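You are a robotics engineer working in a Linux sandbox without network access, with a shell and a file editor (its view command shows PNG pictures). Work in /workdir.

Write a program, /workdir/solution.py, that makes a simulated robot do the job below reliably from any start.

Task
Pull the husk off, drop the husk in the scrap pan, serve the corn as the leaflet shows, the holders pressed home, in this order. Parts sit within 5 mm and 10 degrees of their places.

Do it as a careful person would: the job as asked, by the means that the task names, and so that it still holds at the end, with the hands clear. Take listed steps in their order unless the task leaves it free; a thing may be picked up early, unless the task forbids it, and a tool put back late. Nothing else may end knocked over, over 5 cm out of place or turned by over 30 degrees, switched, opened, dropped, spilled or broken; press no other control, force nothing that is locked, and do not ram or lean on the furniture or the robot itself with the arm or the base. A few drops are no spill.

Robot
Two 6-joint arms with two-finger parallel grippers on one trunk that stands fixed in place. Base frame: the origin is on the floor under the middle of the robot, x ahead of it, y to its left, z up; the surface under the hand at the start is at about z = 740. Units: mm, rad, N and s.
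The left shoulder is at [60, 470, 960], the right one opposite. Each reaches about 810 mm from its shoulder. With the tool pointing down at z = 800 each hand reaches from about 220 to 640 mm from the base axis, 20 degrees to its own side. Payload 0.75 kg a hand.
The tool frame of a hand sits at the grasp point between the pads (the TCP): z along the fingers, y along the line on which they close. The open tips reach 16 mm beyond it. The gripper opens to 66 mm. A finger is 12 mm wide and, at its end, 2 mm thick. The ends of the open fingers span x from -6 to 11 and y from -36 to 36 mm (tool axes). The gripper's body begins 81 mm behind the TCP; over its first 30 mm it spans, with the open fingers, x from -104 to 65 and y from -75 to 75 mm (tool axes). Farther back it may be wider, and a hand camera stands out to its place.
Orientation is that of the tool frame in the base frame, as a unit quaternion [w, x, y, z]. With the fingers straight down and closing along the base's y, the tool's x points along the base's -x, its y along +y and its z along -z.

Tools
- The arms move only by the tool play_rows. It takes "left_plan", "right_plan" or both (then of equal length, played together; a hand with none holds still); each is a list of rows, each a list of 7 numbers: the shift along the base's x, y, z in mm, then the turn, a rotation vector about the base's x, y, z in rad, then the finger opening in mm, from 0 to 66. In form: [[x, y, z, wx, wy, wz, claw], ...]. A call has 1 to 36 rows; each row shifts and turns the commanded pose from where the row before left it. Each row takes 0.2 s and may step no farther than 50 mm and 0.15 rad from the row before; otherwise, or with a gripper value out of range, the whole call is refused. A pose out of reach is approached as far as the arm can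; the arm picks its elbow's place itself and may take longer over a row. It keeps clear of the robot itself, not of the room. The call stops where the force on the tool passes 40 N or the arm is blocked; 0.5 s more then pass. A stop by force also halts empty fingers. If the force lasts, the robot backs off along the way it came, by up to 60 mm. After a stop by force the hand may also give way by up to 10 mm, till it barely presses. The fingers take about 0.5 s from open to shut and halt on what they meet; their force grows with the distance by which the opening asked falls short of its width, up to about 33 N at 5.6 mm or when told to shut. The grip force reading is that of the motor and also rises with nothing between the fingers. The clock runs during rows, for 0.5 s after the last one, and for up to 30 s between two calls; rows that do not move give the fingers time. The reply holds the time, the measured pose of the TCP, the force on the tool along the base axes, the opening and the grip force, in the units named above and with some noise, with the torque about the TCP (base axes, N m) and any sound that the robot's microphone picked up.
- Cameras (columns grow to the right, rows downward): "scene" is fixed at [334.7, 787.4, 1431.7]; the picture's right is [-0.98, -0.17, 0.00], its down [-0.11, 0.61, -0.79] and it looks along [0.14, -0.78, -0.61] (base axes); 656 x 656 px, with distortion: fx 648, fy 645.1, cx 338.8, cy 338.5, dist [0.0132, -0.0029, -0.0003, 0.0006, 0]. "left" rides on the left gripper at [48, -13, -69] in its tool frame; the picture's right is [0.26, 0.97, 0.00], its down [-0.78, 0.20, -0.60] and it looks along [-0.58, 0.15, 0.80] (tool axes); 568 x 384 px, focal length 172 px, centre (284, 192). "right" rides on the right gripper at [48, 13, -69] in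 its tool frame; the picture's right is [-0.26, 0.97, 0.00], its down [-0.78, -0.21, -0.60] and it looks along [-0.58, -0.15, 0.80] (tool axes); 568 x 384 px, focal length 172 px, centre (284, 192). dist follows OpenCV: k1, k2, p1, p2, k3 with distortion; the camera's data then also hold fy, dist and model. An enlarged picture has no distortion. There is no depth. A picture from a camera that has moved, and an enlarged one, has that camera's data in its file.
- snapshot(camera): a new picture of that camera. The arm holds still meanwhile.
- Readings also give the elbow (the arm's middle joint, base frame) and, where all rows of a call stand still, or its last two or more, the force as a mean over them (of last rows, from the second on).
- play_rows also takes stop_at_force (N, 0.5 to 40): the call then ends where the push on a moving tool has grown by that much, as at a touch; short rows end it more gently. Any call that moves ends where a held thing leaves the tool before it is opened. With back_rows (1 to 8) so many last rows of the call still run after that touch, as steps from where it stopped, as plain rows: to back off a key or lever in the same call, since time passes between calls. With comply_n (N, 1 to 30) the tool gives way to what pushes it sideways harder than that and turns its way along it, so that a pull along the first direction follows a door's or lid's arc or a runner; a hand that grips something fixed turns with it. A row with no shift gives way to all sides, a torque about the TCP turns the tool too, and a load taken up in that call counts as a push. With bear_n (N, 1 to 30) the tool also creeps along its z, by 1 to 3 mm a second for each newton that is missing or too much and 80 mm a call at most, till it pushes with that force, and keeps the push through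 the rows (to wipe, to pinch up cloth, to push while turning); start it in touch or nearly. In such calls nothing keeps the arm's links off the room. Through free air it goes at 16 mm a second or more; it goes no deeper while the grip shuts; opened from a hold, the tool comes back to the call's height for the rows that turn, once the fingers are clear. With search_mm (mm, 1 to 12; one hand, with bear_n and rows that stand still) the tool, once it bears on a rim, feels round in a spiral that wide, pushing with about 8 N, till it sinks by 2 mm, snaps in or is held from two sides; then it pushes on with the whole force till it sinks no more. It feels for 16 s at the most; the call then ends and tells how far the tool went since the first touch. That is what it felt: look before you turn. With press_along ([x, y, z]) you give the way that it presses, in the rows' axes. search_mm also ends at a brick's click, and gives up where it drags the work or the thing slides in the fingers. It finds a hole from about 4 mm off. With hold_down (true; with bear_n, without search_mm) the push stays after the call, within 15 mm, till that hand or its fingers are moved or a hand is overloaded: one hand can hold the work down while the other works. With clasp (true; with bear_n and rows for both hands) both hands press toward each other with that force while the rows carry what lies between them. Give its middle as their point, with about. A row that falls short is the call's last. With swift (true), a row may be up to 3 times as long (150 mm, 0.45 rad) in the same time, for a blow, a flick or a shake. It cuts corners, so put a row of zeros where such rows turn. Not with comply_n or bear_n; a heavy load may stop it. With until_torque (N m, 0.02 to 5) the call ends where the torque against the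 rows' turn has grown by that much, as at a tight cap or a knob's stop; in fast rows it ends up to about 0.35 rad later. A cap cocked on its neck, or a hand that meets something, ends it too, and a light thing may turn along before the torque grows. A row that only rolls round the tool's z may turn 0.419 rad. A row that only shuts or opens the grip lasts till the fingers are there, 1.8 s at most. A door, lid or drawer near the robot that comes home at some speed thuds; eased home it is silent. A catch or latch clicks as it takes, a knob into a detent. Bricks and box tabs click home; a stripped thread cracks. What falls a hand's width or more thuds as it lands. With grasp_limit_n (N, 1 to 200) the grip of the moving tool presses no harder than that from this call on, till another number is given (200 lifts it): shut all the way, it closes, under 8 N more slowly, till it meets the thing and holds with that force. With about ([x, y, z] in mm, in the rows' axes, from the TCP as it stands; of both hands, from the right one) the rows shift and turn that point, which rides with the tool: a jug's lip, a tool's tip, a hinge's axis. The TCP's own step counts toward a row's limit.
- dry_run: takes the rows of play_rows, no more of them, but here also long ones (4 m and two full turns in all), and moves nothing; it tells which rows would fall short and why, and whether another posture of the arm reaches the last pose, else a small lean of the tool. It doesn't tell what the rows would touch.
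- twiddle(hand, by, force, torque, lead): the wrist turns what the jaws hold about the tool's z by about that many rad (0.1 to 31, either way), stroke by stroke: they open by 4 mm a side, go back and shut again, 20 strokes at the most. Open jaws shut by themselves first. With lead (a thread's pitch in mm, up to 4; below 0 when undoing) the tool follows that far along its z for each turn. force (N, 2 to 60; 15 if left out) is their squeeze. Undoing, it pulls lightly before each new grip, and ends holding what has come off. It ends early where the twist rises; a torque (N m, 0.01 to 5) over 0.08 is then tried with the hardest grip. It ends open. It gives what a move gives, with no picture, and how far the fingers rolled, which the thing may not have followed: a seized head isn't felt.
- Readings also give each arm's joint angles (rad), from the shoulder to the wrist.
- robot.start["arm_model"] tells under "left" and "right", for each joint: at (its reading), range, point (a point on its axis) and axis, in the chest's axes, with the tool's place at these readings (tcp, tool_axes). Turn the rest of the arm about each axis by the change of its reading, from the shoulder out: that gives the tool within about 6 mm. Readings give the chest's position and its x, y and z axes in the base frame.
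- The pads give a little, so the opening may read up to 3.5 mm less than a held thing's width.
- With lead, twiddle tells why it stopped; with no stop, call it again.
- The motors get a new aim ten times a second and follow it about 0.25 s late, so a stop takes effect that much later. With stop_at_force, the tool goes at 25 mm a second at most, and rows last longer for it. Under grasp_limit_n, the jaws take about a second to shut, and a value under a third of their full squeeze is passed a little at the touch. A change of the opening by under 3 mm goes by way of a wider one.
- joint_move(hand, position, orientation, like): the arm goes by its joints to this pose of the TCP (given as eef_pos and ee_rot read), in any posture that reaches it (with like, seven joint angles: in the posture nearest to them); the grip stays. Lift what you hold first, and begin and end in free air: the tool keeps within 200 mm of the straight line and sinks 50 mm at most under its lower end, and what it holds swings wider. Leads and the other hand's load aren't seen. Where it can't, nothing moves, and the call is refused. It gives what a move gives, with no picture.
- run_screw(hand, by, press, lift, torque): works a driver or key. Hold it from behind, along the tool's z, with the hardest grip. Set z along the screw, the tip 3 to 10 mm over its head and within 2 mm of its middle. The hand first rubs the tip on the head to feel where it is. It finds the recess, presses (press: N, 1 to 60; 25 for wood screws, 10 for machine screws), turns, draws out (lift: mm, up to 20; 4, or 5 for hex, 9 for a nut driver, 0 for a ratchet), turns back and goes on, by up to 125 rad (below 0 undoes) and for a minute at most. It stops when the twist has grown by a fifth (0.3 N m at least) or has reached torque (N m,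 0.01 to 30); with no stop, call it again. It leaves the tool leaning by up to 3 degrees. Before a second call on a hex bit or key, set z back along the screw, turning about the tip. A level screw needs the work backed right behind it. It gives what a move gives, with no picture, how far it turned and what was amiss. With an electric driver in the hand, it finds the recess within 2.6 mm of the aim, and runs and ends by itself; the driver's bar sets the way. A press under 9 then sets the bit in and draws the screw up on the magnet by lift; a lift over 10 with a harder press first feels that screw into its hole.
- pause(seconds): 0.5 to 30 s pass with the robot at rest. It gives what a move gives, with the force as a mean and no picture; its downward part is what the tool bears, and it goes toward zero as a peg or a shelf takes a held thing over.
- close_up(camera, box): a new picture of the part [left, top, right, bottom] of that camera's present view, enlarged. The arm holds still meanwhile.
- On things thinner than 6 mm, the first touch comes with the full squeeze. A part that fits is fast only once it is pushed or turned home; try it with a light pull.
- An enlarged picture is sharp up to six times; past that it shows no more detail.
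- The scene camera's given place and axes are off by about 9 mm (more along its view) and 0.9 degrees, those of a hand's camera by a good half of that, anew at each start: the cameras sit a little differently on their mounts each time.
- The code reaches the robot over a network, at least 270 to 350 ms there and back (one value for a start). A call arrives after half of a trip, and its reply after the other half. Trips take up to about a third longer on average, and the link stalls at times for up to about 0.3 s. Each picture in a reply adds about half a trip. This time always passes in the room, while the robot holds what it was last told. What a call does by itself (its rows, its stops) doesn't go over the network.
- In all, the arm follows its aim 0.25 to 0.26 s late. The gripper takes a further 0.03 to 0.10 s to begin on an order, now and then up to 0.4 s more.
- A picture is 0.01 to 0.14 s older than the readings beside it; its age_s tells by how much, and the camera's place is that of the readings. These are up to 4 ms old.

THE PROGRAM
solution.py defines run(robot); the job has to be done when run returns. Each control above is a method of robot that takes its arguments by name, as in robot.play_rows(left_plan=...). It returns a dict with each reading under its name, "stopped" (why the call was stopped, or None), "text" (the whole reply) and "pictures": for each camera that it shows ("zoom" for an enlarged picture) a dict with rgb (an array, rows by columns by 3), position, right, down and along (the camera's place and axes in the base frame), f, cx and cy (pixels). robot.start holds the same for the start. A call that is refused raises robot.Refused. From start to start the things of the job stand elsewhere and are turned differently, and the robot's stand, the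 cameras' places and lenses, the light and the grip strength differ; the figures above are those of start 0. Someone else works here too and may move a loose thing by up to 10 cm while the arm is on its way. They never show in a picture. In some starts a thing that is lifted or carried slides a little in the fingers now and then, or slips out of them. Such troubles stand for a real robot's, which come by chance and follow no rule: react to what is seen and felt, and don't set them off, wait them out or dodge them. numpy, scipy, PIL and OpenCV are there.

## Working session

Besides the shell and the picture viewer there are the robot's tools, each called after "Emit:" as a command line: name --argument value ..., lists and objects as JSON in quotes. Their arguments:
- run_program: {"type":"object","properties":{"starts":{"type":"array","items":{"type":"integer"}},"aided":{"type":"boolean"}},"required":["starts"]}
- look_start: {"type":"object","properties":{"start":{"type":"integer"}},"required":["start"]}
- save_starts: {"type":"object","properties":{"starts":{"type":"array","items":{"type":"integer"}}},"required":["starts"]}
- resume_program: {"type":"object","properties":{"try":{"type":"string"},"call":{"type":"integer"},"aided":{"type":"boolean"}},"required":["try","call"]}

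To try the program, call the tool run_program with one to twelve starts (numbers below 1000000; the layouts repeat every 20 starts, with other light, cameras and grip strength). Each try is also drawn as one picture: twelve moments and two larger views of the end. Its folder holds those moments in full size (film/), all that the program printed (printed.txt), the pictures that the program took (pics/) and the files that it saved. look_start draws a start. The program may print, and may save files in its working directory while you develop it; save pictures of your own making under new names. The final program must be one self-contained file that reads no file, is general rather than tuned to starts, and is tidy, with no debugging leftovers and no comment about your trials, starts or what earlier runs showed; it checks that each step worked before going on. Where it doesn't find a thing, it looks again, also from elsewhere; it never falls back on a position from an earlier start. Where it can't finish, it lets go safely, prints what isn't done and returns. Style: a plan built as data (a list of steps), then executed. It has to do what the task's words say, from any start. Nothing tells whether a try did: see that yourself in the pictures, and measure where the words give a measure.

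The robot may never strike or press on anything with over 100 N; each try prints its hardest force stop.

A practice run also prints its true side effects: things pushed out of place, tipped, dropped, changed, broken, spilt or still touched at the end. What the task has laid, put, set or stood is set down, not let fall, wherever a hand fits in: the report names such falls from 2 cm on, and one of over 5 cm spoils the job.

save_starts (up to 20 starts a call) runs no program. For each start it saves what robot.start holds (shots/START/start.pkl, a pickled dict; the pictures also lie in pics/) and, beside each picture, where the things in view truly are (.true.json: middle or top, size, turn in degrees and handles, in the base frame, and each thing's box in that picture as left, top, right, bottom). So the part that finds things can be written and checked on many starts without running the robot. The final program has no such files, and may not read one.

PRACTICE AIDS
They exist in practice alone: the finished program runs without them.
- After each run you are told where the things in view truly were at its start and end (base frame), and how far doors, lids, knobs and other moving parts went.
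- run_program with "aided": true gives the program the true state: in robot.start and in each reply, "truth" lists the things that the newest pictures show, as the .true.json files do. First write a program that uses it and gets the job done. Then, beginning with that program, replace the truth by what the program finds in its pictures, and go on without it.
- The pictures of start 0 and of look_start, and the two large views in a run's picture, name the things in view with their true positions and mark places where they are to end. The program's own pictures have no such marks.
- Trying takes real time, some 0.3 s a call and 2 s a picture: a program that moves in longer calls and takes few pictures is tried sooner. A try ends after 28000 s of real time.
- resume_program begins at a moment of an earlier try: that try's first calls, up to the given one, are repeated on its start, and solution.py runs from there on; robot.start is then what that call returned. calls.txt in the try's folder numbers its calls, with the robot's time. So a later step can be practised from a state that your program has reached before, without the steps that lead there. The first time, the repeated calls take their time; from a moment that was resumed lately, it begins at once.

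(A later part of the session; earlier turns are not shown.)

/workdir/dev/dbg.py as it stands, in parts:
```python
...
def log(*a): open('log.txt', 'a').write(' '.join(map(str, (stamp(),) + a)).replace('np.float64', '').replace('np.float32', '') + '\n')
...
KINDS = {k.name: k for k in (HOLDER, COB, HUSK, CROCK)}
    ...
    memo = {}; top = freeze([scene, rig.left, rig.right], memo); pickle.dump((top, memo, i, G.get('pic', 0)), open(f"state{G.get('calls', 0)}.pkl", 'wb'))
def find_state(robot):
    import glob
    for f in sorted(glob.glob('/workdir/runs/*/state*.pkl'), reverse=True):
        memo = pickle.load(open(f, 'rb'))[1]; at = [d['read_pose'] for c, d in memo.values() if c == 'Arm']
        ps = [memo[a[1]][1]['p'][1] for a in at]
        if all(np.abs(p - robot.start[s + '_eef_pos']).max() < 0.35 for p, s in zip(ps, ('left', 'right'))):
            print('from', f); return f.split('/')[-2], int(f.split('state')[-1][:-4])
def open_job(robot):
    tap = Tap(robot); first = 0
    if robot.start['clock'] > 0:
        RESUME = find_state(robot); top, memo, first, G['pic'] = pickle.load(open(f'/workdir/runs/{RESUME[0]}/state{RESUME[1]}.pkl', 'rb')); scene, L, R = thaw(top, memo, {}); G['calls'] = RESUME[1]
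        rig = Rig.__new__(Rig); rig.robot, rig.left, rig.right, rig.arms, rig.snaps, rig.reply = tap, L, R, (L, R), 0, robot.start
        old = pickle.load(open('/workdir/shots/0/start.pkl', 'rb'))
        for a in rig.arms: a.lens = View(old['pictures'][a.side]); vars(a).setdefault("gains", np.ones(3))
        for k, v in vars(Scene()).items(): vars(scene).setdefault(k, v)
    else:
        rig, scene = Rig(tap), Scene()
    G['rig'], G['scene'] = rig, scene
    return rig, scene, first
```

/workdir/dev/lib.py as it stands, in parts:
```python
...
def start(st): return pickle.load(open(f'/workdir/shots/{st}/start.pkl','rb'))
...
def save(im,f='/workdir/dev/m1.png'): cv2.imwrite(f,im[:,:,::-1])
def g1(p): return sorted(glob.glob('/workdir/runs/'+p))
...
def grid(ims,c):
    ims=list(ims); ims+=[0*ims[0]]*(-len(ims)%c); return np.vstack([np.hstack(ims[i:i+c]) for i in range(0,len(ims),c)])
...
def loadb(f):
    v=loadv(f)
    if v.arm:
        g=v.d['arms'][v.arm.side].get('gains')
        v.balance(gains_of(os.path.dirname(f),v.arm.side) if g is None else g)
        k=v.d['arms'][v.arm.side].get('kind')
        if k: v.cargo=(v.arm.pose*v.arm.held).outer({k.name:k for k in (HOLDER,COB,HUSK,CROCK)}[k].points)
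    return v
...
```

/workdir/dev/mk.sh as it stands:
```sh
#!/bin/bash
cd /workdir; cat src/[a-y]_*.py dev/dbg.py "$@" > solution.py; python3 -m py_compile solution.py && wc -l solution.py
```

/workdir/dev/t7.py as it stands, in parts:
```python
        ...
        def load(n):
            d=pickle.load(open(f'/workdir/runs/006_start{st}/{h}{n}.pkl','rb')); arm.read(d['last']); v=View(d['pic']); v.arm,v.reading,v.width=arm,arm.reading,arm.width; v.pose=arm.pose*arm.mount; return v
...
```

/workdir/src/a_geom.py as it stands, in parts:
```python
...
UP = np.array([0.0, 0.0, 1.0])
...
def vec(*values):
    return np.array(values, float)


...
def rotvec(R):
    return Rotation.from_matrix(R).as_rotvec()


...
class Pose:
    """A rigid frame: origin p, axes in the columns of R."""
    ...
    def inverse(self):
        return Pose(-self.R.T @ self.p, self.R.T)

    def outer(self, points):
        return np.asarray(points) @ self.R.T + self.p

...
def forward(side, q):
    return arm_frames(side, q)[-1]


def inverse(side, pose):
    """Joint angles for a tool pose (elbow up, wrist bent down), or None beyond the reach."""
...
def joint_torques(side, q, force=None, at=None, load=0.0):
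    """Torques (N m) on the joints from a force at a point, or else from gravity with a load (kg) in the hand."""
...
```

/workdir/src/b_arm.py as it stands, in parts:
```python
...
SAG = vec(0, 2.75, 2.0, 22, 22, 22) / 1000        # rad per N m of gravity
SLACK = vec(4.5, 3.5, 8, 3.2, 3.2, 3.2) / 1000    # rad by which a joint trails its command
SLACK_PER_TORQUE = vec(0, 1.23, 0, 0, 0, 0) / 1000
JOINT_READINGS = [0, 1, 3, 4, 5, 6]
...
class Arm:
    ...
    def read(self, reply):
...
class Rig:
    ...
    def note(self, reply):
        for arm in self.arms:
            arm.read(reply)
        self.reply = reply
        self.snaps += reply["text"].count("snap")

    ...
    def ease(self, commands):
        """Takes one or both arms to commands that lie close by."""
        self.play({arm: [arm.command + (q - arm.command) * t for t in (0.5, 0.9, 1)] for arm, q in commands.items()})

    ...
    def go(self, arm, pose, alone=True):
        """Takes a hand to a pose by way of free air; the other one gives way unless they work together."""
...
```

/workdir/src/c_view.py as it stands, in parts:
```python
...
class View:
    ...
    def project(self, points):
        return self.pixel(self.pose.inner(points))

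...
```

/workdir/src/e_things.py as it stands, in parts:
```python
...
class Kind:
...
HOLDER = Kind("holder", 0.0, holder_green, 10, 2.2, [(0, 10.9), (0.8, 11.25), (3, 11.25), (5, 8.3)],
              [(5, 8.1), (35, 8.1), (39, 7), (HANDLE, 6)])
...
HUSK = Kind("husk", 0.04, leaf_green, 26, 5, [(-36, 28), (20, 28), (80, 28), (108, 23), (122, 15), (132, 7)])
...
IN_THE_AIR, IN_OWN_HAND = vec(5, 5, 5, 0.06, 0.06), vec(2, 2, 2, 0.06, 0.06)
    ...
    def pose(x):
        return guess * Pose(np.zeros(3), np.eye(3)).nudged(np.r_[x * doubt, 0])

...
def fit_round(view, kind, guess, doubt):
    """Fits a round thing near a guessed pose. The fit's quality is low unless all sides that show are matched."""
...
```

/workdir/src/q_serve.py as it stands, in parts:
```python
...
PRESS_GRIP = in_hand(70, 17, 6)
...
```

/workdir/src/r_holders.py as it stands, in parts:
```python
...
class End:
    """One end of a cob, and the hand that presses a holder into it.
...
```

View /workdir/dev/m1.png

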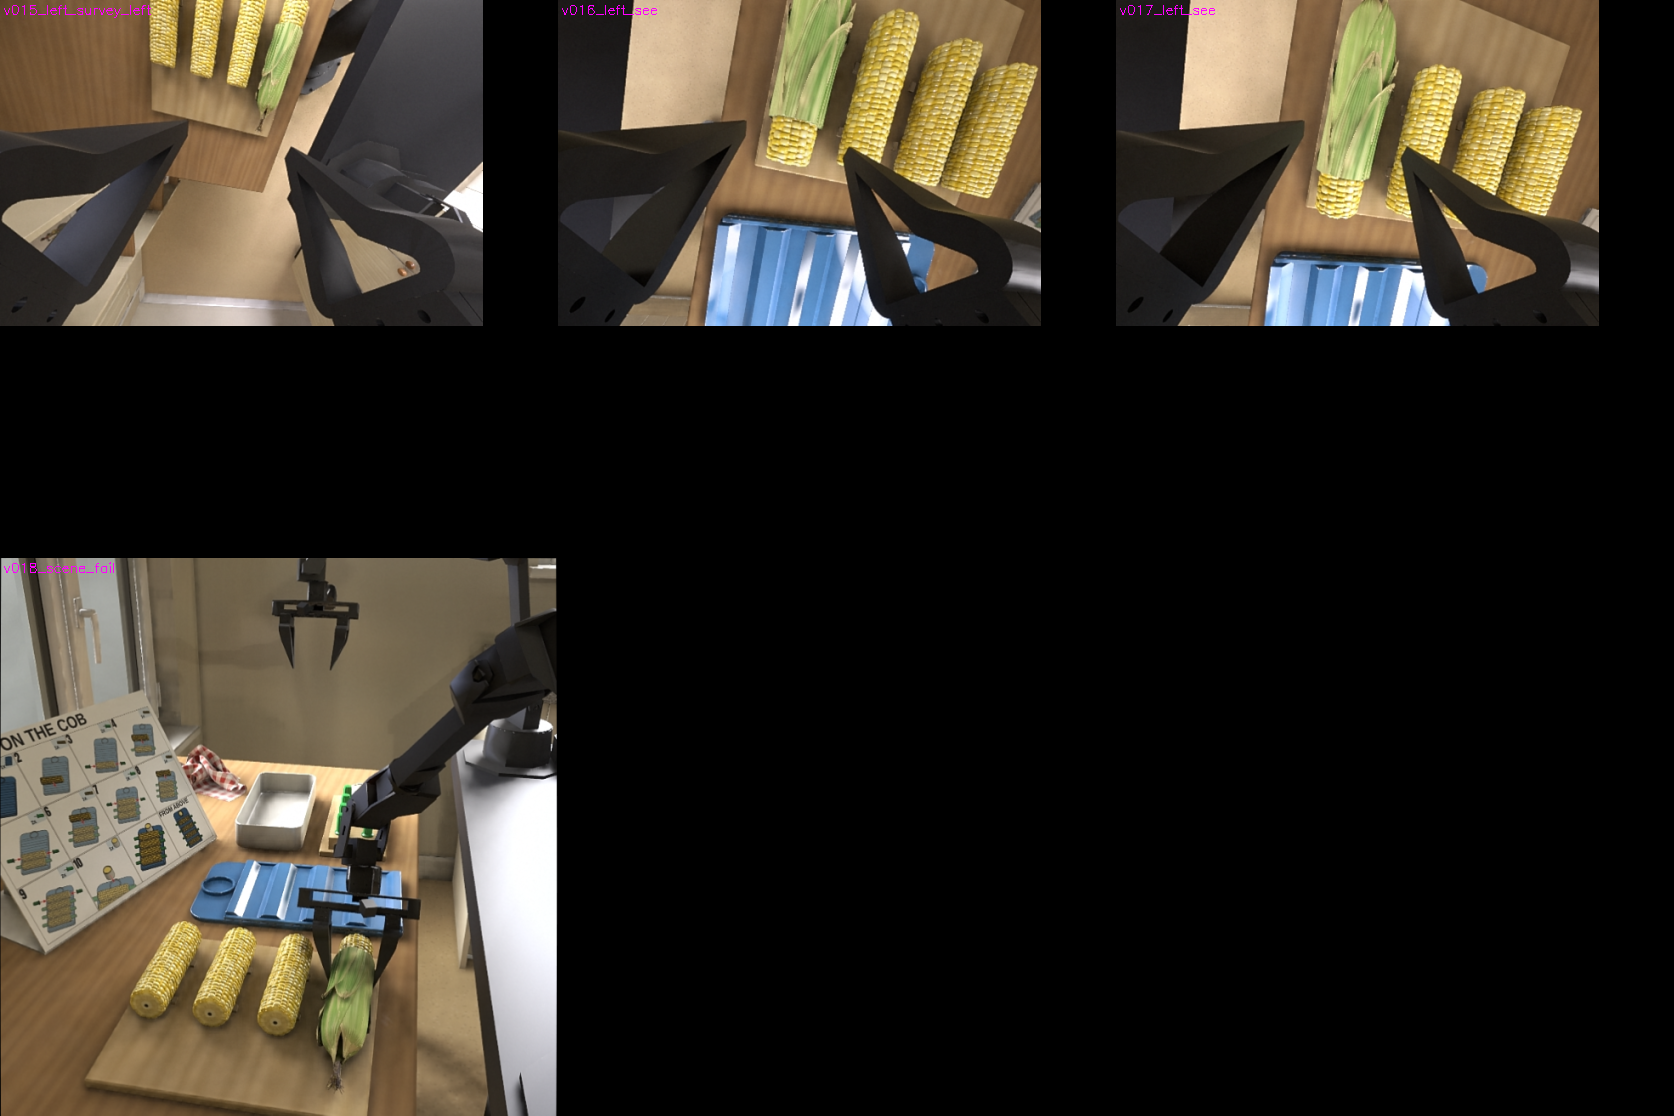

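```bash
cd /workdir; cat > dev/t40.py <<'E'
exec(open('/workdir/dev/lib.py').read())
ims=[]
for f in g1('021_start42/v01[5-7]*.pkl'):
    v=loadb(f); print(f.split('/')[-1])
    for t in v.truth:
        if 'husk' in t['name'] or 'cob' in t['name']: print('   ',{k:x for k,x in t.items() if 'box' not in k})
    im=v.rgb.copy()
    for k,p,R,_ in v.d['things']:
        if k=='husk':
            print(p,R[:,2]); cv2.polylines(im,[cv2.convexHull(v.project(Pose(p,R).outer(HUSK.points)).astype(np.int32))],True,(255,0,255))
    ims.append(im)
save(grid(ims,3))
E
python3 dev/t40.py
```

```text
v015_left_survey_left.pkl
    {'name': 'husk', 'centre': [330.0, 315.0, 778.0], 'size': [53.0, 53.0, 204.0], 'yaw': -91.0, 'tilt': 90, 'foot_top_z': [752.0, 805.0]}
    {'name': 'trimmed cob', 'centre': [330.0, 248.0, 778.0], 'size': [44.0, 44.0, 150.0], 'yaw': 91.0, 'tilt': 90, 'foot_top_z': [756.0, 800.0]}
    {'name': 'trimmed cob', 'centre': [407.0, 257.0, 774.0], 'size': [44.0, 44.0, 150.0], 'yaw': -95.0, 'tilt': 90, 'foot_top_z': [752.0, 796.0]}
    {'name': 'trimmed cob', 'centre': [484.0, 257.0, 774.0], 'size': [44.0, 44.0, 150.0], 'yaw': -95.0, 'tilt': 90, 'foot_top_z': [752.0, 796.0]}
    {'name': 'trimmed cob', 'centre': [561.0, 257.0, 774.0], 'size': [44.0, 44.0, 150.0], 'yaw': -96.0, 'tilt': 90, 'foot_top_z': [752.0, 796.0]}
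v016_left_see.pkl
    {'name': 'husk', 'centre': [330.0, 315.0, 778.0], 'size': [53.0, 53.0, 204.0], 'yaw': -91.0, 'tilt': 90, 'foot_top_z': [752.0, 805.0]}
    {'name': 'trimmed cob', 'centre': [330.0, 248.0, 778.0], 'size': [44.0, 44.0, 150.0], 'yaw': 91.0, 'tilt': 90, 'foot_top_z': [756.0, 800.0]}
    {'name': 'trimmed cob', 'centre': [407.0, 257.0, 774.0], 'size': [44.0, 44.0, 150.0], 'yaw': -95.0, 'tilt': 90, 'foot_top_z': [752.0, 796.0]}
    {'name': 'trimmed cob', 'centre': [484.0, 257.0, 774.0], 'size': [44.0, 44.0, 150.0], 'yaw': -95.0, 'tilt': 90, 'foot_top_z': [752.0, 796.0]}
    {'name': 'trimmed cob', 'centre': [561.0, 257.0, 774.0], 'size': [44.0, 44.0, 150.0], 'yaw': -96.0, 'tilt': 90, 'foot_top_z': [752.0, 796.0]}
[326.16 250.45 778.  ] [ 0.01 -1.   -0.  ]
v017_left_see.pkl
    {'name': 'husk', 'centre': [330.0, 315.0, 778.0], 'size': [53.0, 53.0, 204.0], 'yaw': -91.0, 'tilt': 90, 'foot_top_z': [752.0, 805.0]}
    {'name': 'trimmed cob', 'centre': [330.0, 248.0, 778.0], 'size': [44.0, 44.0, 150.0], 'yaw': 91.0, 'tilt': 90, 'foot_top_z': [756.0, 800.0]}
    {'name': 'trimmed cob', 'centre': [407.0, 257.0, 774.0], 'size': [44.0, 44.0, 150.0], 'yaw': -95.0, 'tilt': 90, 'foot_top_z': [752.0, 796.0]}
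    {'name': 'trimmed cob', 'centre': [484.0, 257.0, 774.0], 'size': [44.0, 44.0, 150.0], 'yaw': -95.0, 'tilt': 90, 'foot_top_z': [752.0, 796.0]}
    {'name': 'trimmed cob', 'centre': [561.0, 257.0, 774.0], 'size': [44.0, 44.0, 150.0], 'yaw': -96.0, 'tilt': 90, 'foot_top_z': [752.0, 796.0]}
[326.62 299.9  778.  ] [-0. -1.  0.]
```

View /workdir/dev/m1.png

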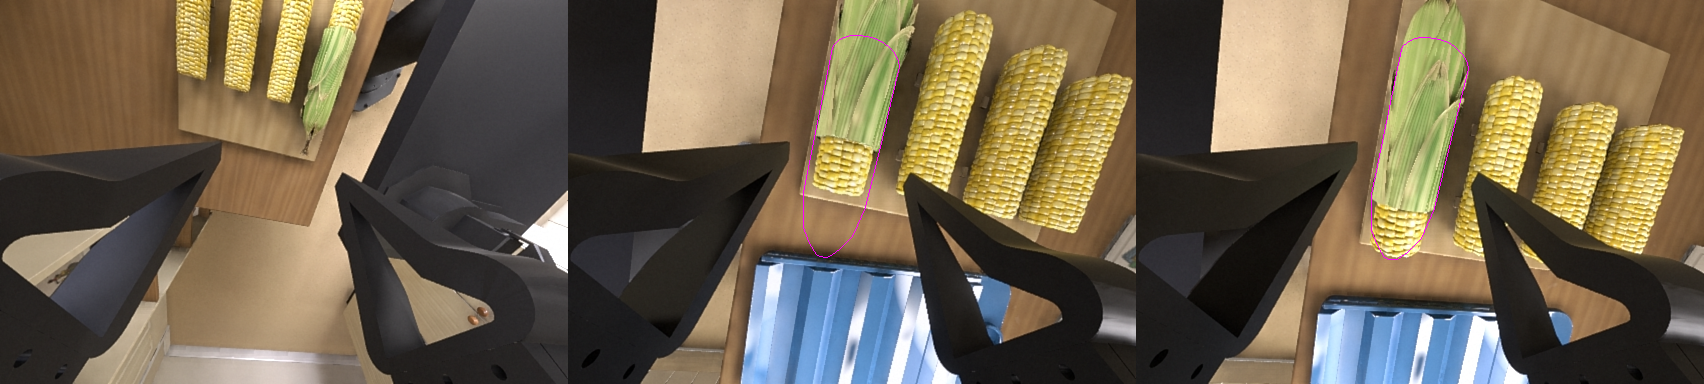

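```bash
cd /workdir; cat > dev/t41.py <<'E'
exec(open('/workdir/dev/lib.py').read())
def moves(run):
    out=[]; f=open(run+'/moves.pkl','rb')
    while True:
        try: out.append(pickle.load(f))
        except EOFError: return out
if __name__=='__main__':
  for run in g1('021_start*'):
    M=moves(run)
    for side in ('left','right'):
        rows=[]
        for m in M:
            if m['side']!=side or not m['cs'] or m['bound'] or m['by'][0]!='follow' or m['call']<32: continue
            q=m['r1']+m['offset']; load=KINDS[m['thing']].mass if m['thing'] else 0
            T=joint_torques(side,q,load=load); cs=np.array([m['c0']]+list(m['cs']))
            last=cs[-1]-cs[max(-4,-len(cs))]
            rows.append((m['cs'][-1]-m['r1']+SAG*T,m['way'],T,np.abs(last)>0.003,np.sign(last)))
        if len(rows)<25: continue
        d,w,T,ok,sg=map(np.array,zip(*rows)); s=''
        for j in range(6):
            u=ok[:,j]&(sg[:,j]==w[:,j]); A=np.stack([w[u,j]*(SLACK[j]+SLACK_PER_TORQUE[j]*abs(T[u,j])),np.ones(u.sum())*1e-3],1)
            x=np.linalg.lstsq(A,d[u,j],rcond=None)[0]; s+=' | %.2f %5.1f sd%.1f'%(x[0],x[1],1000*np.std(A@x-d[u,j]))
        print(run[-2:],side[0],len(rows),s)
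E
python3 dev/t41.py
cat > dev/t42.py <<'E'
__name__='x'
exec(open('/workdir/dev/t41.py').read())
np.set_printoptions(precision=1)
for m in moves('/workdir/runs/021_start51'):
    if 221<=m['call']<=238 and m['cs']:
        q=m['r1']+m['offset']; T=joint_torques(m['side'],q)
        print(m['call'],m['side'][0],m['by'][1][:6],'dc',1000*(m['cs'][-1]-m['c0']),'dq',1000*(m['r1']-m['r0']),'lag',1000*(m['cs'][-1]-m['r1']+SAG*T),forward(m['side'],q).p)
E
python3 dev/t42.py
```

```text
40 l 78  | 1.08  -0.1 sd2.4 | 0.95   3.1 sd6.9 | 0.83   3.7 sd13.9 | 1.00   2.1 sd5.6 | 0.38  -5.2 sd7.6 | 1.54  -4.4 sd6.7
40 r 77  | 1.16  -1.4 sd6.2 | 1.05   1.8 sd4.7 | 1.04  -3.7 sd4.3 | 0.51  -1.2 sd6.1 | 0.81  -1.1 sd6.2 | 1.26   1.6 sd6.3
47 l 29  | 1.05   1.2 sd2.6 | 0.95   4.2 sd1.9 | 0.99  -5.2 sd3.4 | 0.40  -0.1 sd4.3 | 0.66  -0.2 sd5.5 | 1.58   0.5 sd5.5
47 r 46  | 1.66  -2.0 sd6.7 | 1.00  -0.9 sd5.6 | 0.86  -1.1 sd4.2 | 0.27  -2.6 sd6.0 | 0.85  -1.0 sd5.3 | 1.34   2.0 sd5.1
51 l 43  | 1.13   2.3 sd2.1 | 0.96   2.7 sd3.1 | 0.85  -0.7 sd7.3 | 0.85  -3.5 sd6.5 | 0.68  -3.4 sd5.7 | 1.86   4.7 sd8.2
51 r 39  | 1.04   2.3 sd2.3 | 0.94   2.1 sd2.7 | 0.80   0.9 sd3.3 | -0.48  -4.4 sd9.1 | 0.29  -4.9 sd5.2 | 0.51   3.5 sd9.2
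58 l 25  | 0.89   0.1 sd2.2 | 0.91   0.9 sd3.6 | 1.60  -0.1 sd7.8 | 0.40  -2.8 sd3.3 | 1.67  -0.8 sd4.4 | 1.23   3.2 sd4.7
221 r move dc [  -2.9   79.6   13.5   87.5  -75.1 -109.8] dq [  -2.1   83.4   16.8   99.7  -75.4 -121.2] lag [-0.8 12.4  3.6 -8.  -4.9  3.7] [ 370.2 -127.9  772.6]
223 l move dc [ 22.4   7.7 -36.4 -31.9  18.8  45.2] dq [ 10.7  11.1 -30.1 -32.2  24.4  34.7] lag [  9.6  15.  -11.4  -9.8  -1.9  16. ] [377.4 117.5 772.1]
224 l settle dc [  4.2 -30.5  19.2   0.  -16.1   9.9] dq [  5.7  -5.4   1.2  -4.7 -14.2  12. ] lag [  8.1 -10.1   6.6  -5.   -3.5  13.9] [378.6 114.8 774.5]
225 l settle dc [-10.5  27.7   2.   11.4  10.9   0. ] dq [-0.2  1.3  5.1  7.   4.2 11. ] lag [-2.2 16.3  3.4 -0.7  2.9  2.9] [375.9 116.  772.7]
226 l settle dc [ -1.3   0.  -19.1   0.    0.  -19.5] dq [  0.2   0.6  -1.9   5.    0.9 -14. ] lag [ -3.7  15.8 -13.8  -5.7   2.   -2.6] [375.9 115.  773.1]
227 l settle dc [ -1.5   0.   -1.2 -13.4   0.    0. ] dq [-2.3  1.5 -5.9 -7.9  5.6 -2. ] lag [ -3.   14.3  -9.  -11.2  -3.6  -0.6] [377.6 115.5 773.5]
230 r move dc [ -1.  -26.4  -0.9  37.   -4.1 -41.4] dq [ -0.1  -8.    1.3  32.6  -4.2 -35.2] lag [-0.4 -8.4  2.9  3.1 -3.3 -7.7] [ 372.  -125.1  776.2]
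231 r settle dc [  0.   28.8 -17.3   8.8   9.   -9.7] dq [ -1.2   5.9  -4.5  23.1   9.6 -26. ] lag [  0.8  14.5 -10.  -11.4  -4.2   8.6] [ 370.7 -123.3  775.4]
232 r settle dc [ 10.6 -28.2  19.2 -20.7 -13.4  22.7] dq [  2.5  -4.8   1.7 -32.9 -11.1  26. ] lag [ 8.9 -8.9  7.6  1.  -6.2  5.3] [ 372.8 -124.9  776.1]
233 r settle dc [  0.   27.7   1.5  25.   10.5 -16.1] dq [  0.3   3.8   5.5  32.7   4.9 -18. ] lag [ 8.6 15.   3.5 -6.9 -1.   7.1] [ 368.8 -124.   774.1]
234 r settle dc [-10.2 -27.1 -20.  -20.5   0.   14.7] dq [ -0.5  -2.3  -5.8 -15.7  -0.    7. ] lag [ -1.   -9.7 -10.7 -11.7  -0.8  14.8] [ 371.4 -123.8  776. ]
236 l push dc [14.2  1.3 -2.2 -1.6 -7.2 12.9] dq [  3.3  -0.    0.    2.9 -13.1   4. ] lag [ 9.6 13.9 -6.5 -8.6  2.6 10.2] [380.7 113.5 774. ]
236 r push dc [13.4 29.  -4.4 -1.7 -7.4  5.8] dq [ 1.5  3.7 -1.7  3.2 -7.9  4.2] lag [ 10.3  15.8 -10.8 -10.2   0.4   9.6] [ 373.2 -122.4  775.5]
237 l push dc [10.3  0.9 -2.5  0.6 -3.   7.7] dq [ 1.7  0.3  0.1 -5.1 -1.1  7. ] lag [18.2 14.5 -9.1 -2.9  0.8 10.9] [380.5 113.4 773.7]
237 r push dc [ 9.3  1.6 -5.3 -1.3 -1.4  9. ] dq [  0.9   3.4  -6.4 -13.9   5.6  16. ] lag [18.6 14.  -9.7  2.4 -6.6  2.6] [ 373.5 -122.2  774.9]
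238 l push dc [10.4  3.9 -9.5 -2.   6.9 10.8] dq [ 1.2  0.3  0.4 -2.8  1.4 12. ] lag [ 27.4  18.  -19.   -2.    6.3   9.7] [379.8 113.6 773.3]
238 r push dc [11.3  1.9 -7.9 -4.  -0.4 13.8] dq [ 1.4  0.7 -0.6 -6.  -0.5  8. ] lag [ 28.5  15.3 -17.    4.5  -6.4   8.4] [ 373.4 -122.2  774.5]
```

```bash
cd /workdir; cat > dev/t42.py <<'E'
__name__='x'
exec(open('/workdir/dev/t41.py').read())
np.set_printoptions(precision=2)
D=[]
for run in g1('021_start*'):
  last={}
  for m in moves(run):
    l=last.get(m['side'])
    if l is not None and m['call']-l['call']>1 and not m['bound']:
        d=m['r0']-l['r1']
        if np.abs(d).max()<0.04 and np.abs(d).max()>0:
            a,b=forward(m['side'],m['r0']),forward(m['side'],l['r1']); D.append(np.r_[1000*d,a.p-b.p,1000*rotvec(a.R@b.R.T)])
    last[m['side']]=m
D=np.array(D); print(len(D)); print(1.48*np.median(np.abs(D),0)/1.414); print(D.std(0)/1.414)
E
python3 dev/t42.py; sed -n 222,226p runs/021_start51/calls.txt | cut -c1-600; ls runs/021_start51 | grep -v "^v\|^state"; cat start0/pics/000_left.json | head -c 900
```

```text
357
[1.28 1.98 3.35 2.44 1.81 2.59 0.7  0.58 0.39 1.97 1.86 1.06]
[1.53 2.44 3.81 3.38 2.28 3.76 0.65 0.69 0.88 1.68 2.41 1.58]
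222 426.7 s close_up
223 428.5 s play_rows
224 429.9 s play_rows
225 431.4 s play_rows
226 432.8 s play_rows
calls.txt
film
film.png
log.txt
moves.pkl
pics
printed.txt
solution.py
{"position": [239.2, 29.9, 1109.5], "right": [-0.253, 0.9671, 0.0237], "down": [0.7839, 0.1906, 0.591], "along": [0.5671, 0.1681, -0.8063], "f": 171.9, "cx": 284.0, "cy": 192.0, "age_s": 0.04}
```

```bash
cd /workdir; cat > dev/r2.py <<'E'
def run(robot):
    rig, scene, first = open_job(robot)
    cob = scene.served[1]; rec = []
    def raw(tag, arm):
        r = rig.reply; s = arm.side
        rec.append(dict(tag=tag, side=s, c=arm.command.copy(), j=np.array(r[s + '_joint angles'])[JOINT_READINGS], p=np.array(r[s + '_eef_pos']), quat=np.array(r[s + '_ee_rot']), clock=r['clock'], offset=arm.offset))
    for arm in rig.arms:
        arm.held = PRESS_GRIP; arm.claw = 15
        end = End(arm, cob); rng = np.random.default_rng(1)
        rig.go(arm, end.pose(60, 70 * UP)); raw('go', arm)
        for i in range(4): rig.note(rig.robot.pause(seconds=0.5)); raw('pause', arm)
        gap = 60
        for way in (-1, 1, -1, 1):
            for i in range(9):
                a, gap = gap, gap + 2.5 * way
                c = arm.command + inverse(arm.side, end.pose(gap, 70 * UP)) - inverse(arm.side, end.pose(a, 70 * UP))
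                rig.ease({arm: c}); raw('step', arm)
                if i % 3 == 2: rig.note(rig.robot.pause(seconds=1)); raw('pause', arm)
    pickle.dump(rec, open('rec.pkl', 'wb'))
E
dev/mk.sh dev/r2.py
```

```text
2142 solution.py
```

Emit:
resume_program --try "021_start51" --call 196

```text
start 51: the program crashed; ended at 367 s after 0 calls; force stops 0; side effects: none; picture: runs/022_start51/film.png
truly, at the start (base frame, mm): husk middle [340.0, 366.0, 778.0], turned -100.0 degrees; scrap pan inside top [530.0, -290.0, 744.0], turned 90.0 degrees; corn server middle [448.0, -32.0, 749.0], turned -88.0 degrees; trimmed cob middle [329.0, 300.0, 778.0], turned 82.0 degrees; trimmed cob middle [406.0, 297.0, 774.0], turned -105.0 degrees; trimmed cob middle [482.0, 284.0, 774.0], turned -105.0 degrees; trimmed cob middle [559.0, 272.0, 774.0], turned -105.0 degrees; butter crock middle [374.0, -389.0, 770.0], turned -87.0 degrees; corn holder middle [341.0, -187.0, 786.0], turned -87.0 degrees; corn holder middle [343.0, -233.0, 786.0], turned -87.0 degrees; corn holder middle [345.0, -279.0, 786.0], turned -87.0 degrees; corn holder middle [347.0, -325.0, 786.0], turned -87.0 degrees; corn holder middle [389.0, -185.0, 786.0], turned -87.0 degrees; corn holder middle [391.0, -231.0, 786.0], turned -87.0 degrees; corn holder middle [393.0, -277.0, 786.0], turned -87.0 degrees; corn holder middle [395.0, -323.0, 786.0], turned -87.0 degrees
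truly, at the end (base frame, mm): husk middle [537.0, -291.0, 770.0], turned 2.0 degrees; scrap pan inside top [530.0, -290.0, 744.0], turned 90.0 degrees; corn server middle [436.0, 3.0, 749.0], turned -91.0 degrees; trimmed cob middle [311.0, 4.0, 771.0], turned 0.0 degrees; trimmed cob middle [376.0, 1.0, 771.0], turned 179.0 degrees; trimmed cob middle [482.0, 284.0, 774.0], turned -45.0 degrees; trimmed cob middle [559.0, 272.0, 774.0], turned -45.0 degrees; butter crock middle [374.0, -389.0, 770.0], turned -87.0 degrees; corn holder middle [312.0, -81.0, 770.0], turned 180.0 degrees; corn holder middle [343.0, -233.0, 786.0], turned -87.0 degrees; corn holder middle [345.0, -279.0, 786.0], turned -87.0 degrees; corn holder middle [348.0, -325.0, 786.0], turned -87.0 degrees; corn holder middle [311.0, 89.0, 771.0], turned 0.0 degrees; corn holder middle [391.0, -231.0, 786.0], turned -87.0 degrees; corn holder middle [393.0, -277.0, 786.0], turned -87.0 degrees; corn holder middle [395.0, -323.0, 786.0], turned -87.0 degrees
Traceback (most recent call last):
  File "solution.py", line 2125, in run
    rig, scene, first = open_job(robot)
                        ~~~~~~~~^^^^^^^
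  File "solution.py", line 2115, in open_job
    RESUME = find_state(robot); top, memo, first, G['pic'] = pickle.load(open(f'/workdir/runs/{RESUME[0]}/state{RESUME[1]}.pkl', 'rb')); scene, L, R = thaw(top, memo, {}); G['calls'] = RESUME[1]
                                                                                               ~~~~~~^^^
TypeError: 'NoneType' object is not subscriptable
```

```bash
cd /workdir; python3 - <<'E'
s=open('dev/dbg.py').read()
a=s.index("def find_state"); b=s.index("def open_job")
s=s[:a]+'''def find_state(robot):
    import glob, re; best_ = []
    for lg in glob.glob('/workdir/runs/*/log.txt'):
        for t, c in re.findall(r'\\[(\\d+)s #(\\d+)\\] =====', open(lg).read()):
            f = lg[:-7] + f'state{c}.pkl'
            if abs(int(t) - robot.start['clock']) > 5: continue
            try: memo = pickle.load(open(f, 'rb'))[1]
            except Exception: continue
            ps = [memo[d['read_pose'][1]][1]['p'][1] for c_, d in memo.values() if c_ == 'Arm']
            best_.append((round(max(np.abs(p - robot.start[s + '_eef_pos']).max() for p, s in zip(ps, ('left', 'right'))), 3), -int(f.split('/')[-2][:3]), f))
    d, _, f = min(best_); print('from', f, d); return f.split('/')[-2], int(f.split('state')[-1][:-4])
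'''+s[b:]
open('dev/dbg.py','w').write(s)
E
dev/mk.sh dev/r2.py
```

```text
2146 solution.py
```

Emit:
resume_program --try "021_start51" --call 196

```text
start 51: the program ran to its end; ended at 527 s after 106 calls; force stops 0; side effects: none; picture: runs/023_start51/film.png
truly, at the start (base frame, mm): husk middle [340.0, 366.0, 778.0], turned -100.0 degrees; scrap pan inside top [530.0, -290.0, 744.0], turned 90.0 degrees; corn server middle [448.0, -32.0, 749.0], turned -88.0 degrees; trimmed cob middle [329.0, 300.0, 778.0], turned 82.0 degrees; trimmed cob middle [406.0, 297.0, 774.0], turned -105.0 degrees; trimmed cob middle [482.0, 284.0, 774.0], turned -105.0 degrees; trimmed cob middle [559.0, 272.0, 774.0], turned -105.0 degrees; butter crock middle [374.0, -389.0, 770.0], turned -87.0 degrees; corn holder middle [341.0, -187.0, 786.0], turned -87.0 degrees; corn holder middle [343.0, -233.0, 786.0], turned -87.0 degrees; corn holder middle [345.0, -279.0, 786.0], turned -87.0 degrees; corn holder middle [347.0, -325.0, 786.0], turned -87.0 degrees; corn holder middle [389.0, -185.0, 786.0], turned -87.0 degrees; corn holder middle [391.0, -231.0, 786.0], turned -87.0 degrees; corn holder middle [393.0, -277.0, 786.0], turned -87.0 degrees; corn holder middle [395.0, -323.0, 786.0], turned -87.0 degrees
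truly, at the end (base frame, mm): husk middle [537.0, -291.0, 770.0], turned 2.0 degrees; corn server middle [436.0, 3.0, 749.0], turned -91.0 degrees; trimmed cob middle [311.0, 4.0, 771.0], turned 0.0 degrees; trimmed cob middle [376.0, 1.0, 771.0], turned 179.0 degrees; trimmed cob middle [482.0, 284.0, 774.0], turned -45.0 degrees; trimmed cob middle [559.0, 272.0, 774.0], turned -45.0 degrees; butter crock middle [374.0, -389.0, 770.0], turned -87.0 degrees; corn holder middle [312.0, -81.0, 770.0], turned 180.0 degrees; corn holder middle [343.0, -233.0, 786.0], turned -87.0 degrees; corn holder middle [345.0, -279.0, 786.0], turned -87.0 degrees; corn holder middle [348.0, -325.0, 786.0], turned -87.0 degrees; corn holder middle [311.0, 89.0, 771.0], turned 0.0 degrees; corn holder middle [391.0, -231.0, 786.0], turned -87.0 degrees; corn holder middle [393.0, -277.0, 786.0], turned -87.0 degrees; corn holder middle [395.0, -323.0, 786.0], turned -87.0 degrees; holder board middle [370.0, -291.0, 758.0], turned -87.0 degrees
from /workdir/runs/021_start51/state196.pkl 0.8
```

```bash
cd /workdir; cat > dev/t42.py <<'E'
exec(open('/workdir/dev/lib.py').read())
np.set_printoptions(precision=1)
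R=pickle.load(open('/workdir/runs/023_start51/rec.pkl','rb')); side=sys.argv[1]
R=[r for r in R if r['side']==side]
for a,b in zip(R,R[1:34]):
    T=joint_torques(side,b['j'])
    print(b['tag'][0],'dc',(1000*(b['c']-a['c'])).round().astype(int),'dj',(1000*(b['j']-a['j'])).round().astype(int),'lag',(1000*(b['c']-b['j']+SAG*T)).round().astype(int),'dp',b['p']-a['p'],(b['p']-forward(side,b['j']).p),(1000*(b['quat']-a['quat'])).round().astype(int))
E
python3 dev/t42.py left
```

```text
p dc [0 0 0 0 0 0] dj [ 0  2  1  1 -2  0] lag [-4 15  6 -1 -1 -3] dp [-0.1  0.1 -0.5] [0.3 0.2 0.5] [-1  1  1  0]
p dc [0 0 0 0 0 0] dj [-2  0  0  0  0  0] lag [-2 15  6 -1 -1 -3] dp [ 0.1  0.3 -0.4] [-0.2 -0.1  0.1] [0 0 0 0]
p dc [0 0 0 0 0 0] dj [ 0  0  0  0  0 -1] lag [-2 15  6 -1 -1 -2] dp [-0.2  0.2 -0.3] [-0.4  0.1 -0.2] [1 0 0 0]
p dc [0 0 0 0 0 0] dj [0 0 2 0 0 0] lag [-2 15  4 -1 -1 -2] dp [-0.1  0.1 -0.2] [ 0.1 -0.3  0.2] [-1  0  0 -1]
s dc [ 5  4 -6 -2  1  7] dj [0 1 0 0 0 0] lag [ 3 17 -3 -3  0  5] dp [-0.4  0.2 -1. ] [-0.2 -0.1 -0.4] [ 1  0  0 -1]
s dc [ 5  4 -7 -2  1  7] dj [0 5 0 0 0 1] lag [ 8 16 -9 -5  0 11] dp [-0.4  0.  -2. ] [-0.2 -0.4 -0.2] [ 0  2  1 -2]
s dc [ 5  4 -7 -2  1  7] dj [ 5  4 -2  0 -2  6] lag [  8  16 -14  -7   3  12] dp [-1.  -1.3 -1.6] [-0.3  0.1 -0.6] [ 1 -1  0 -1]
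p dc [0 0 0 0 0 0] dj [0 0 0 0 0 0] lag [  8  16 -14  -7   3  12] dp [ 0.3 -0.3  0.2] [ 0.  -0.2 -0.4] [0 0 0 0]
s dc [ 5  4 -7 -2  1  7] dj [ 6  2 -5 -1  0  7] lag [  7  18 -15  -8   4  12] dp [-0.7 -2.1  0.3] [-0.1  0.5 -0.5] [-1  0  0  0]
s dc [ 5  4 -7 -2  1  7] dj [  3   8 -10  -2   6   7] lag [  9  14 -12  -8  -1  12] dp [ 0.8 -2.8 -0.2] [ 0.4 -0.3  0.3] [ 1  1  0 -2]
s dc [ 5  4 -7 -2  1  7] dj [ 5  2 -6 -2  0  7] lag [  9  16 -13  -8   0  12] dp [-0.3 -2.1  0.1] [ 0.   0.1 -0.3] [0 0 0 1]
p dc [0 0 0 0 0 0] dj [ 0  0 -1  0  0  0] lag [  9  16 -12  -8   0  12] dp [ 0.3 -0.4  0.2] [ 0.  -0.1 -0.3] [0 0 0 0]
s dc [ 5  4 -7 -2  1  7] dj [ 4  4 -6 -2  0  7] lag [  9  16 -13  -9   1  11] dp [ 0.5 -2.2 -0.1] [ 0.3 -0.2 -0.2] [0 0 0 0]
s dc [ 5  4 -7 -2  1  7] dj [ 5  5 -7 -1  1  5] lag [  9  15 -13 -10   2  13] dp [-0.5 -2.2 -0.1] [-0.1  0.2  0.1] [ 0  0  0 -1]
s dc [ 5  4 -7 -2  1  7] dj [ 4  2 -5 -2  0  7] lag [ 10  17 -15 -10   3  13] dp [ 0.  -1.9 -0.3] [-0.2  0.3 -0.6] [0 0 0 0]
p dc [0 0 0 0 0 0] dj [1 0 0 0 0 0] lag [  9  17 -15 -10   3  13] dp [ 0.2 -0.4  0.2] [ 0.4  0.2 -0.4] [0 0 0 1]
s dc [-5 -4  7  2 -1 -7] dj [ 0  1 -2  0  0  0] lag [ 4 12 -6 -8  2  6] dp [ 0.1 -0.1  0. ] [-0.   0.5 -0.5] [0 0 0 0]
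s dc [-5 -4  7  2 -1 -7] dj [0 0 0 0 0 0] lag [-1  8  1 -6  1 -1] dp [0. 0. 0.] [-0.   0.5 -0.5] [ 0 -1  0  0]
s dc [-5 -4  7  2 -1 -7] dj [-3  0  4  2  0 -9] lag [-2  4  4 -5 -1  2] dp [-0.1  1.3 -0.4] [0.2 0.2 0.1] [ 0  0 -1 -1]
p dc [0 0 0 0 0 0] dj [0 0 0 0 0 0] lag [-2  4  4 -5 -1  2] dp [-0.1  0.3 -0.2] [ 0.1  0.5 -0.1] [0 0 0 0]
s dc [-5 -4  7  2 -1 -7] dj [-4  0  5  0  0 -5] lag [-3  0  6 -3 -2  0] dp [-0.2  1.8 -1.4] [ 0.1 -0.1 -0.1] [ 0  0  0 -1]
s dc [-5 -4  7  2 -1 -7] dj [-5  0  5  1  0 -7] lag [-3 -4  8 -2 -3  0] dp [ 0.1  2.6 -1.3] [ 0.1 -0.  -0.1] [ 1  0 -1 -2]
s dc [-5 -4  7  2 -1 -7] dj [-3 -1  7  4 -1 -5] lag [-5 -6  7 -4 -3 -2] dp [-1.1  2.6 -1.5] [-0.   0.7 -0.4] [ 0  0  1 -1]
p dc [0 0 0 0 0 0] dj [0 0 0 0 0 0] lag [-5 -6  7 -4 -3 -2] dp [-0.1  0.2  0. ] [-0.1  0.9 -0.4] [0 0 0 0]
s dc [-5 -4  7  2 -1 -7] dj [-6 -2  7  2  0 -7] lag [-4 -8  7 -4 -4 -2] dp [-0.2  2.2 -0.5] [-0.2  0.1  0. ] [ 0  0  0 -1]
s dc [-5 -4  7  2 -1 -7] dj [-5 -5  9  1  0 -7] lag [-4 -7  4 -3 -5 -2] dp [-0.4  2.6  0.4] [ 0.1 -0.4  0.6] [0 0 0 0]
s dc [-5 -4  6  2 -1 -7] dj [-5 -2  0  0  0 -6] lag [-4 -9 11 -1 -6 -3] dp [ 1.6  2.  -0.1] [-0.   0.1 -0.4] [0 1 0 1]
p dc [0 0 0 0 0 0] dj [0 0 2 2 0 0] lag [-4 -9  9 -3 -6 -3] dp [-0.4  0.3 -0.1] [ 0.3  0.3 -0.1] [0 0 0 0]
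s dc [ 5  4 -6 -2  1  7] dj [0 0 0 0 0 0] lag [ 1 -5  2 -5 -5  4] dp [0.  0.1 0.2] [0.3 0.4 0.1] [0 0 0 0]
s dc [ 5  4 -7 -2  1  7] dj [ 0 -2  0  0  0  2] lag [ 6  0 -4 -7 -4  9] dp [ 0.  -0.1  0.2] [ 0.1  0.4 -0.5] [0 0 1 0]
s dc [ 5  4 -7 -2  1  7] dj [ 2  0  0 -2  0  4] lag [  9   4 -11  -7  -3  12] dp [-0.1 -0.4  0.2] [ 0.5  0.4 -0.2] [0 1 1 0]
p dc [0 0 0 0 0 0] dj [1 0 0 0 0 1] lag [  8   4 -11  -7  -3  11] dp [-0.6 -0.8  0.2] [ 0.2 -0.1 -0. ] [ 0 -1 -1  0]
s dc [ 5  4 -7 -2  1  7] dj [ 4  0 -5 -1  0  6] lag [  9   8 -13  -8  -2  12] dp [ 0.3 -2.2  1.5] [ 0.2 -0.1  0.2] [0 0 0 1]
```

```bash
cd /workdir; cat > dev/t42.py <<'E'
exec(open('/workdir/dev/lib.py').read())
np.set_printoptions(precision=1)
R=pickle.load(open('/workdir/runs/023_start51/rec.pkl','rb')); side=sys.argv[1]
R=[r for r in R if r['side']==side]; print((R[0]['j']*57.3))
for a,b in zip(R,R[1:]):
    T=joint_torques(side,b['j'])
    if b['tag']=='step': print(b['tag'][0],(1000*(b['c']-a['c'])).round().astype(int),(1000*(b['j']-a['j'])).round().astype(int),(1000*(b['c']-b['j']+SAG*T)).round().astype(int),b['p']-a['p'])
E
python3 dev/t42.py right | head -28
```

```text
[ 40.   20.3 108.6  21.9  38.  109. ]
s [ 5  4 -7 -2  1  7] [4 2 0 0 0 0] [  9  14   2 -10  -5  10] [-1.3  0.5 -0.8]
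s [ 5  4 -7 -2  1  7] [ 3  7  0 -2  0  4] [ 11  11  -5 -11  -4  13] [-1.5  0.6 -2.9]
s [ 5  4 -7 -2  1  7] [ 4  3 -7 -3  0  5] [ 11  13  -6 -10  -3  15] [0.5 1.9 0.3]
s [ 5  4 -7 -2  1  7] [ 5  4 -5 -4  2  9] [11 13 -6 -8 -3 13] [-0.7  2.5 -0.2]
s [ 5  4 -7 -2  1  7] [  5   5 -10  -3   4   9] [11 12 -3 -8 -6 11] [0.2 3.  0. ]
s [ 5  4 -7 -2  1  7] [ 4  3 -5 -2  0  5] [12 14 -5 -8 -5 13] [0.4 2.1 0.4]
s [ 5  4 -7 -2  1  7] [ 5  6 -7 -1  3  9] [11 12 -4 -8 -6 11] [ 0.1  2.4 -0.4]
s [ 5  4 -7 -2  1  7] [ 7  3 -7 -6  0  8] [ 9 14 -4 -4 -5 10] [-0.6  2.6  0.5]
s [ 5  4 -8 -2  2  7] [ 3  7 -9  0  2  7] [10 11 -3 -7 -5 10] [ 0.3  2.6 -1.2]
s [-5 -4  8  2 -2 -7] [ 0  0  0  0 -2  0] [ 6  7  5 -4 -5  3] [0.  0.2 0. ]
s [-5 -4  7  2 -1 -7] [ 0  0  0  0  0 -3] [ 1  2 12 -2 -6 -1] [-0.2 -0.1 -0.2]
s [-5 -4  7  2 -1 -7] [ 0  0  7  2  0 -5] [-3 -2 13 -1 -8 -3] [-1.9 -1.4 -1.7]
s [-5 -4  7  2 -1 -7] [ -5   0   7   5  -2 -11] [-3 -6 11 -4 -7  1] [ 0.1 -3.2 -1.6]
s [-5 -4  7  2 -1 -7] [-5 -2  7  2  0 -7] [-3 -9 11 -3 -9  1] [-0.2 -2.9 -1.6]
s [-5 -4  7  2 -1 -7] [-4 -5  8  4 -3 -7] [-4 -8 10 -5 -7  1] [-0.4 -1.9  0.3]
s [-5 -4  7  2 -1 -7] [-7 -2  6  3 -2 -9] [ -1 -11  12  -6  -6   3] [ 0.5 -2.3 -0.5]
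s [-5 -4  7  2 -1 -7] [-5 -5  7  3  0 -7] [ -1 -10  12  -6  -7   3] [ 0.8 -3.   0.8]
s [-5 -4  7  2 -1 -7] [-3 -5  8  2 -2 -7] [-3 -9 11 -6 -6  3] [-1.1 -2.4  0.1]
s [ 5  4 -7 -2  1  7] [-2  0  0  0  0  0] [ 4 -3  4 -8 -5 10] [ 0.  -0.1  0.1]
s [ 5  4 -7 -2  1  7] [0 0 0 0 0 2] [  9   1  -3 -11  -4  15] [0.2 0.  0.1]
s [ 5  4 -7 -2  1  7] [ 3  0 -5 -3  0  9] [ 10   6  -6 -10  -3  13] [1.1 2.  1.3]
s [ 5  4 -7 -2  1  7] [ 4  0 -5 -2  2  7] [ 11  10  -6 -10  -4  13] [0.4 2.3 1.4]
s [ 5  4 -7 -2  1  7] [ 5  2 -9 -5  2  9] [11 12 -4 -8 -4 11] [0.7 2.9 1.9]
s [ 5  4 -7 -2  1  7] [ 5  5 -6 -4  2  7] [11 12 -5 -6 -5 11] [-0.2  2.5 -0.4]
s [ 5  4 -7 -2  1  7] [ 6  2 -5 -3  1  8] [ 9 14 -6 -6 -4 10] [-0.4  2.3  0.6]
s [ 5  4 -7 -2  1  7] [ 3  7 -9 -2  4  6] [11 12 -4 -6 -7 11] [ 0.1  2.5 -0.9]
s [ 5  4 -8 -2  2  7] [ 5  5 -9 -3  0  8] [10 11 -3 -6 -5 10] [0.4 2.8 0.2]
```

```bash
cd /workdir; cat > dev/t43.py <<'E'
exec(open('/workdir/dev/lib.py').read())
np.set_printoptions(precision=1)
for f in g1('02[01]_start*/v*_left_see.pkl'):
    d=pickle.load(open(f,'rb'))
    if d['arms']['right'].get('kind')!='holder' or not d['truth']: continue
    v=loadb(f); R=v.arms['right']; guess=R.pose*R.held
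    t=min((t for t in v.truth if 'holder' in t['name']),key=lambda t:np.linalg.norm(np.array(t['centre'])-guess.p))
    mid=lambda P:P.outer([0,0,10])
    s=''
    for doubt in (IN_THE_AIR,vec(5,1.5,5,.06,.03)):
        fit=fit_round(v,HOLDER,guess,doubt); s+=' fit %s q%.2f'%(mid(fit.pose)-t['centre'],fit.quality)
    print(f[14:38],'guess',mid(guess)-t['centre'],s, guess.R[:,1])
E
python3 dev/t43.py; grep -h "held holder" runs/02[01]_start*/log.txt | awk '{print}' | grep -v "\-\?0\.[0-9]\? *\]" | cut -c1-80 | head -40
```

```text
020_start11/v028_left_se guess [ 1.  -2.7 -2.9]  fit [ 3.3 -3.8 -0.3] q0.88 fit [ 3.2 -3.6 -0.2] q0.88 [0.  1.  0.3]
021_start40/v028_left_se guess [-0.4  0.1 -0.6]  fit [ 0.7 -0.7 -0.8] q0.56 fit [ 0.5 -0.1 -0.5] q0.57 [0.  1.  0.3]
021_start40/v046_left_se guess [-1.1 -0.4 -0.3]  fit [ 2.3 -6.7 -1.1] q0.65 fit [ 0.7 -1.2  0.5] q0.59 [0.  1.  0.3]
021_start40/v064_left_se guess [-0.1 -0.8 -1.4]  fit [ 2.2 -6.9 -2.4] q0.66 fit [ 0.4 -0.9 -0.8] q0.60 [0.  1.  0.3]
021_start40/v082_left_se guess [-0.3  1.4 -0.4]  fit [ 0.1 -0.3  0.2] q0.60 fit [-0.1  0.8  0.5] q0.59 [0.  1.  0.3]
021_start47/v025_left_se guess [ 1.6 -1.8  0. ]  fit [ 1.9 -2.2  0.5] q0.63 fit [ 1.9 -1.9  0.7] q0.62 [0.  1.  0.3]
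021_start47/v061_left_se guess [ 0.3 -2.4  0.2]  fit [ 1.8 -7.9 -2.3] q0.57 fit [-1.2 -2.7 -0. ] q0.56 [0.  1.  0.3]
021_start51/v030_left_se guess [-1.6 -3.5 -1.3]  fit [ 1.1 -5.6 -2.7] q0.76 fit [ 0.9 -3.8 -2. ] q0.75 [0.  1.  0.3]
021_start51/v048_left_se guess [-1.1 -3.  -1.3]  fit [-0.3 -3.6 -2.1] q0.64 fit [-0.5 -3.3 -2. ] q0.62 [0.  1.  0.3]
[289s #129] held holder v030 0.87 [ 3.1 -1.1 -4. ]
[298s #132] held holder v031 0.85 [-2.2 -0.1 -1.8]
[380s #192] held holder v044 0.43 [-13.9   1.2  11.8]
[380s #194] held holder v046 0.79 [-3.2 -0.6  1.9]
[271s #126] held holder v030 0.85 [ 3.3 -0.2 -3.5]
[279s #129] held holder v031 0.85 [ 0.1  0.3 -1.7]
[420s #206] held holder v048 0.79 [12.7 -0.1 -3.9]
[429s #209] held holder v049 0.92 [ 0.4  0.4 -2.3]
[582s #291] held holder v067 0.82 [ 0.4  1.6 -3.9]
[738s #371] held holder v084 0.88 [ 4.6  0.1 -5.8]
[746s #374] held holder v085 0.87 [ 0.3  1.2 -2.1]
[248s #113] held holder v027 0.83 [ 2.3 -1.5 -4. ]
[500s #270] held holder v063 0.96 [  3.6  -1.4 -13.9]
[275s #138] held holder v032 0.91 [ 3.6 -0.4 -8.2]
[282s #141] held holder v033 0.83 [ 1.1 -0.4  3.5]
[417s #217] held holder v050 0.87 [ 2.6 -0.5 -3.6]
[424s #220] held holder v051 0.86 [-0.1 -0.4 -2.2]
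```

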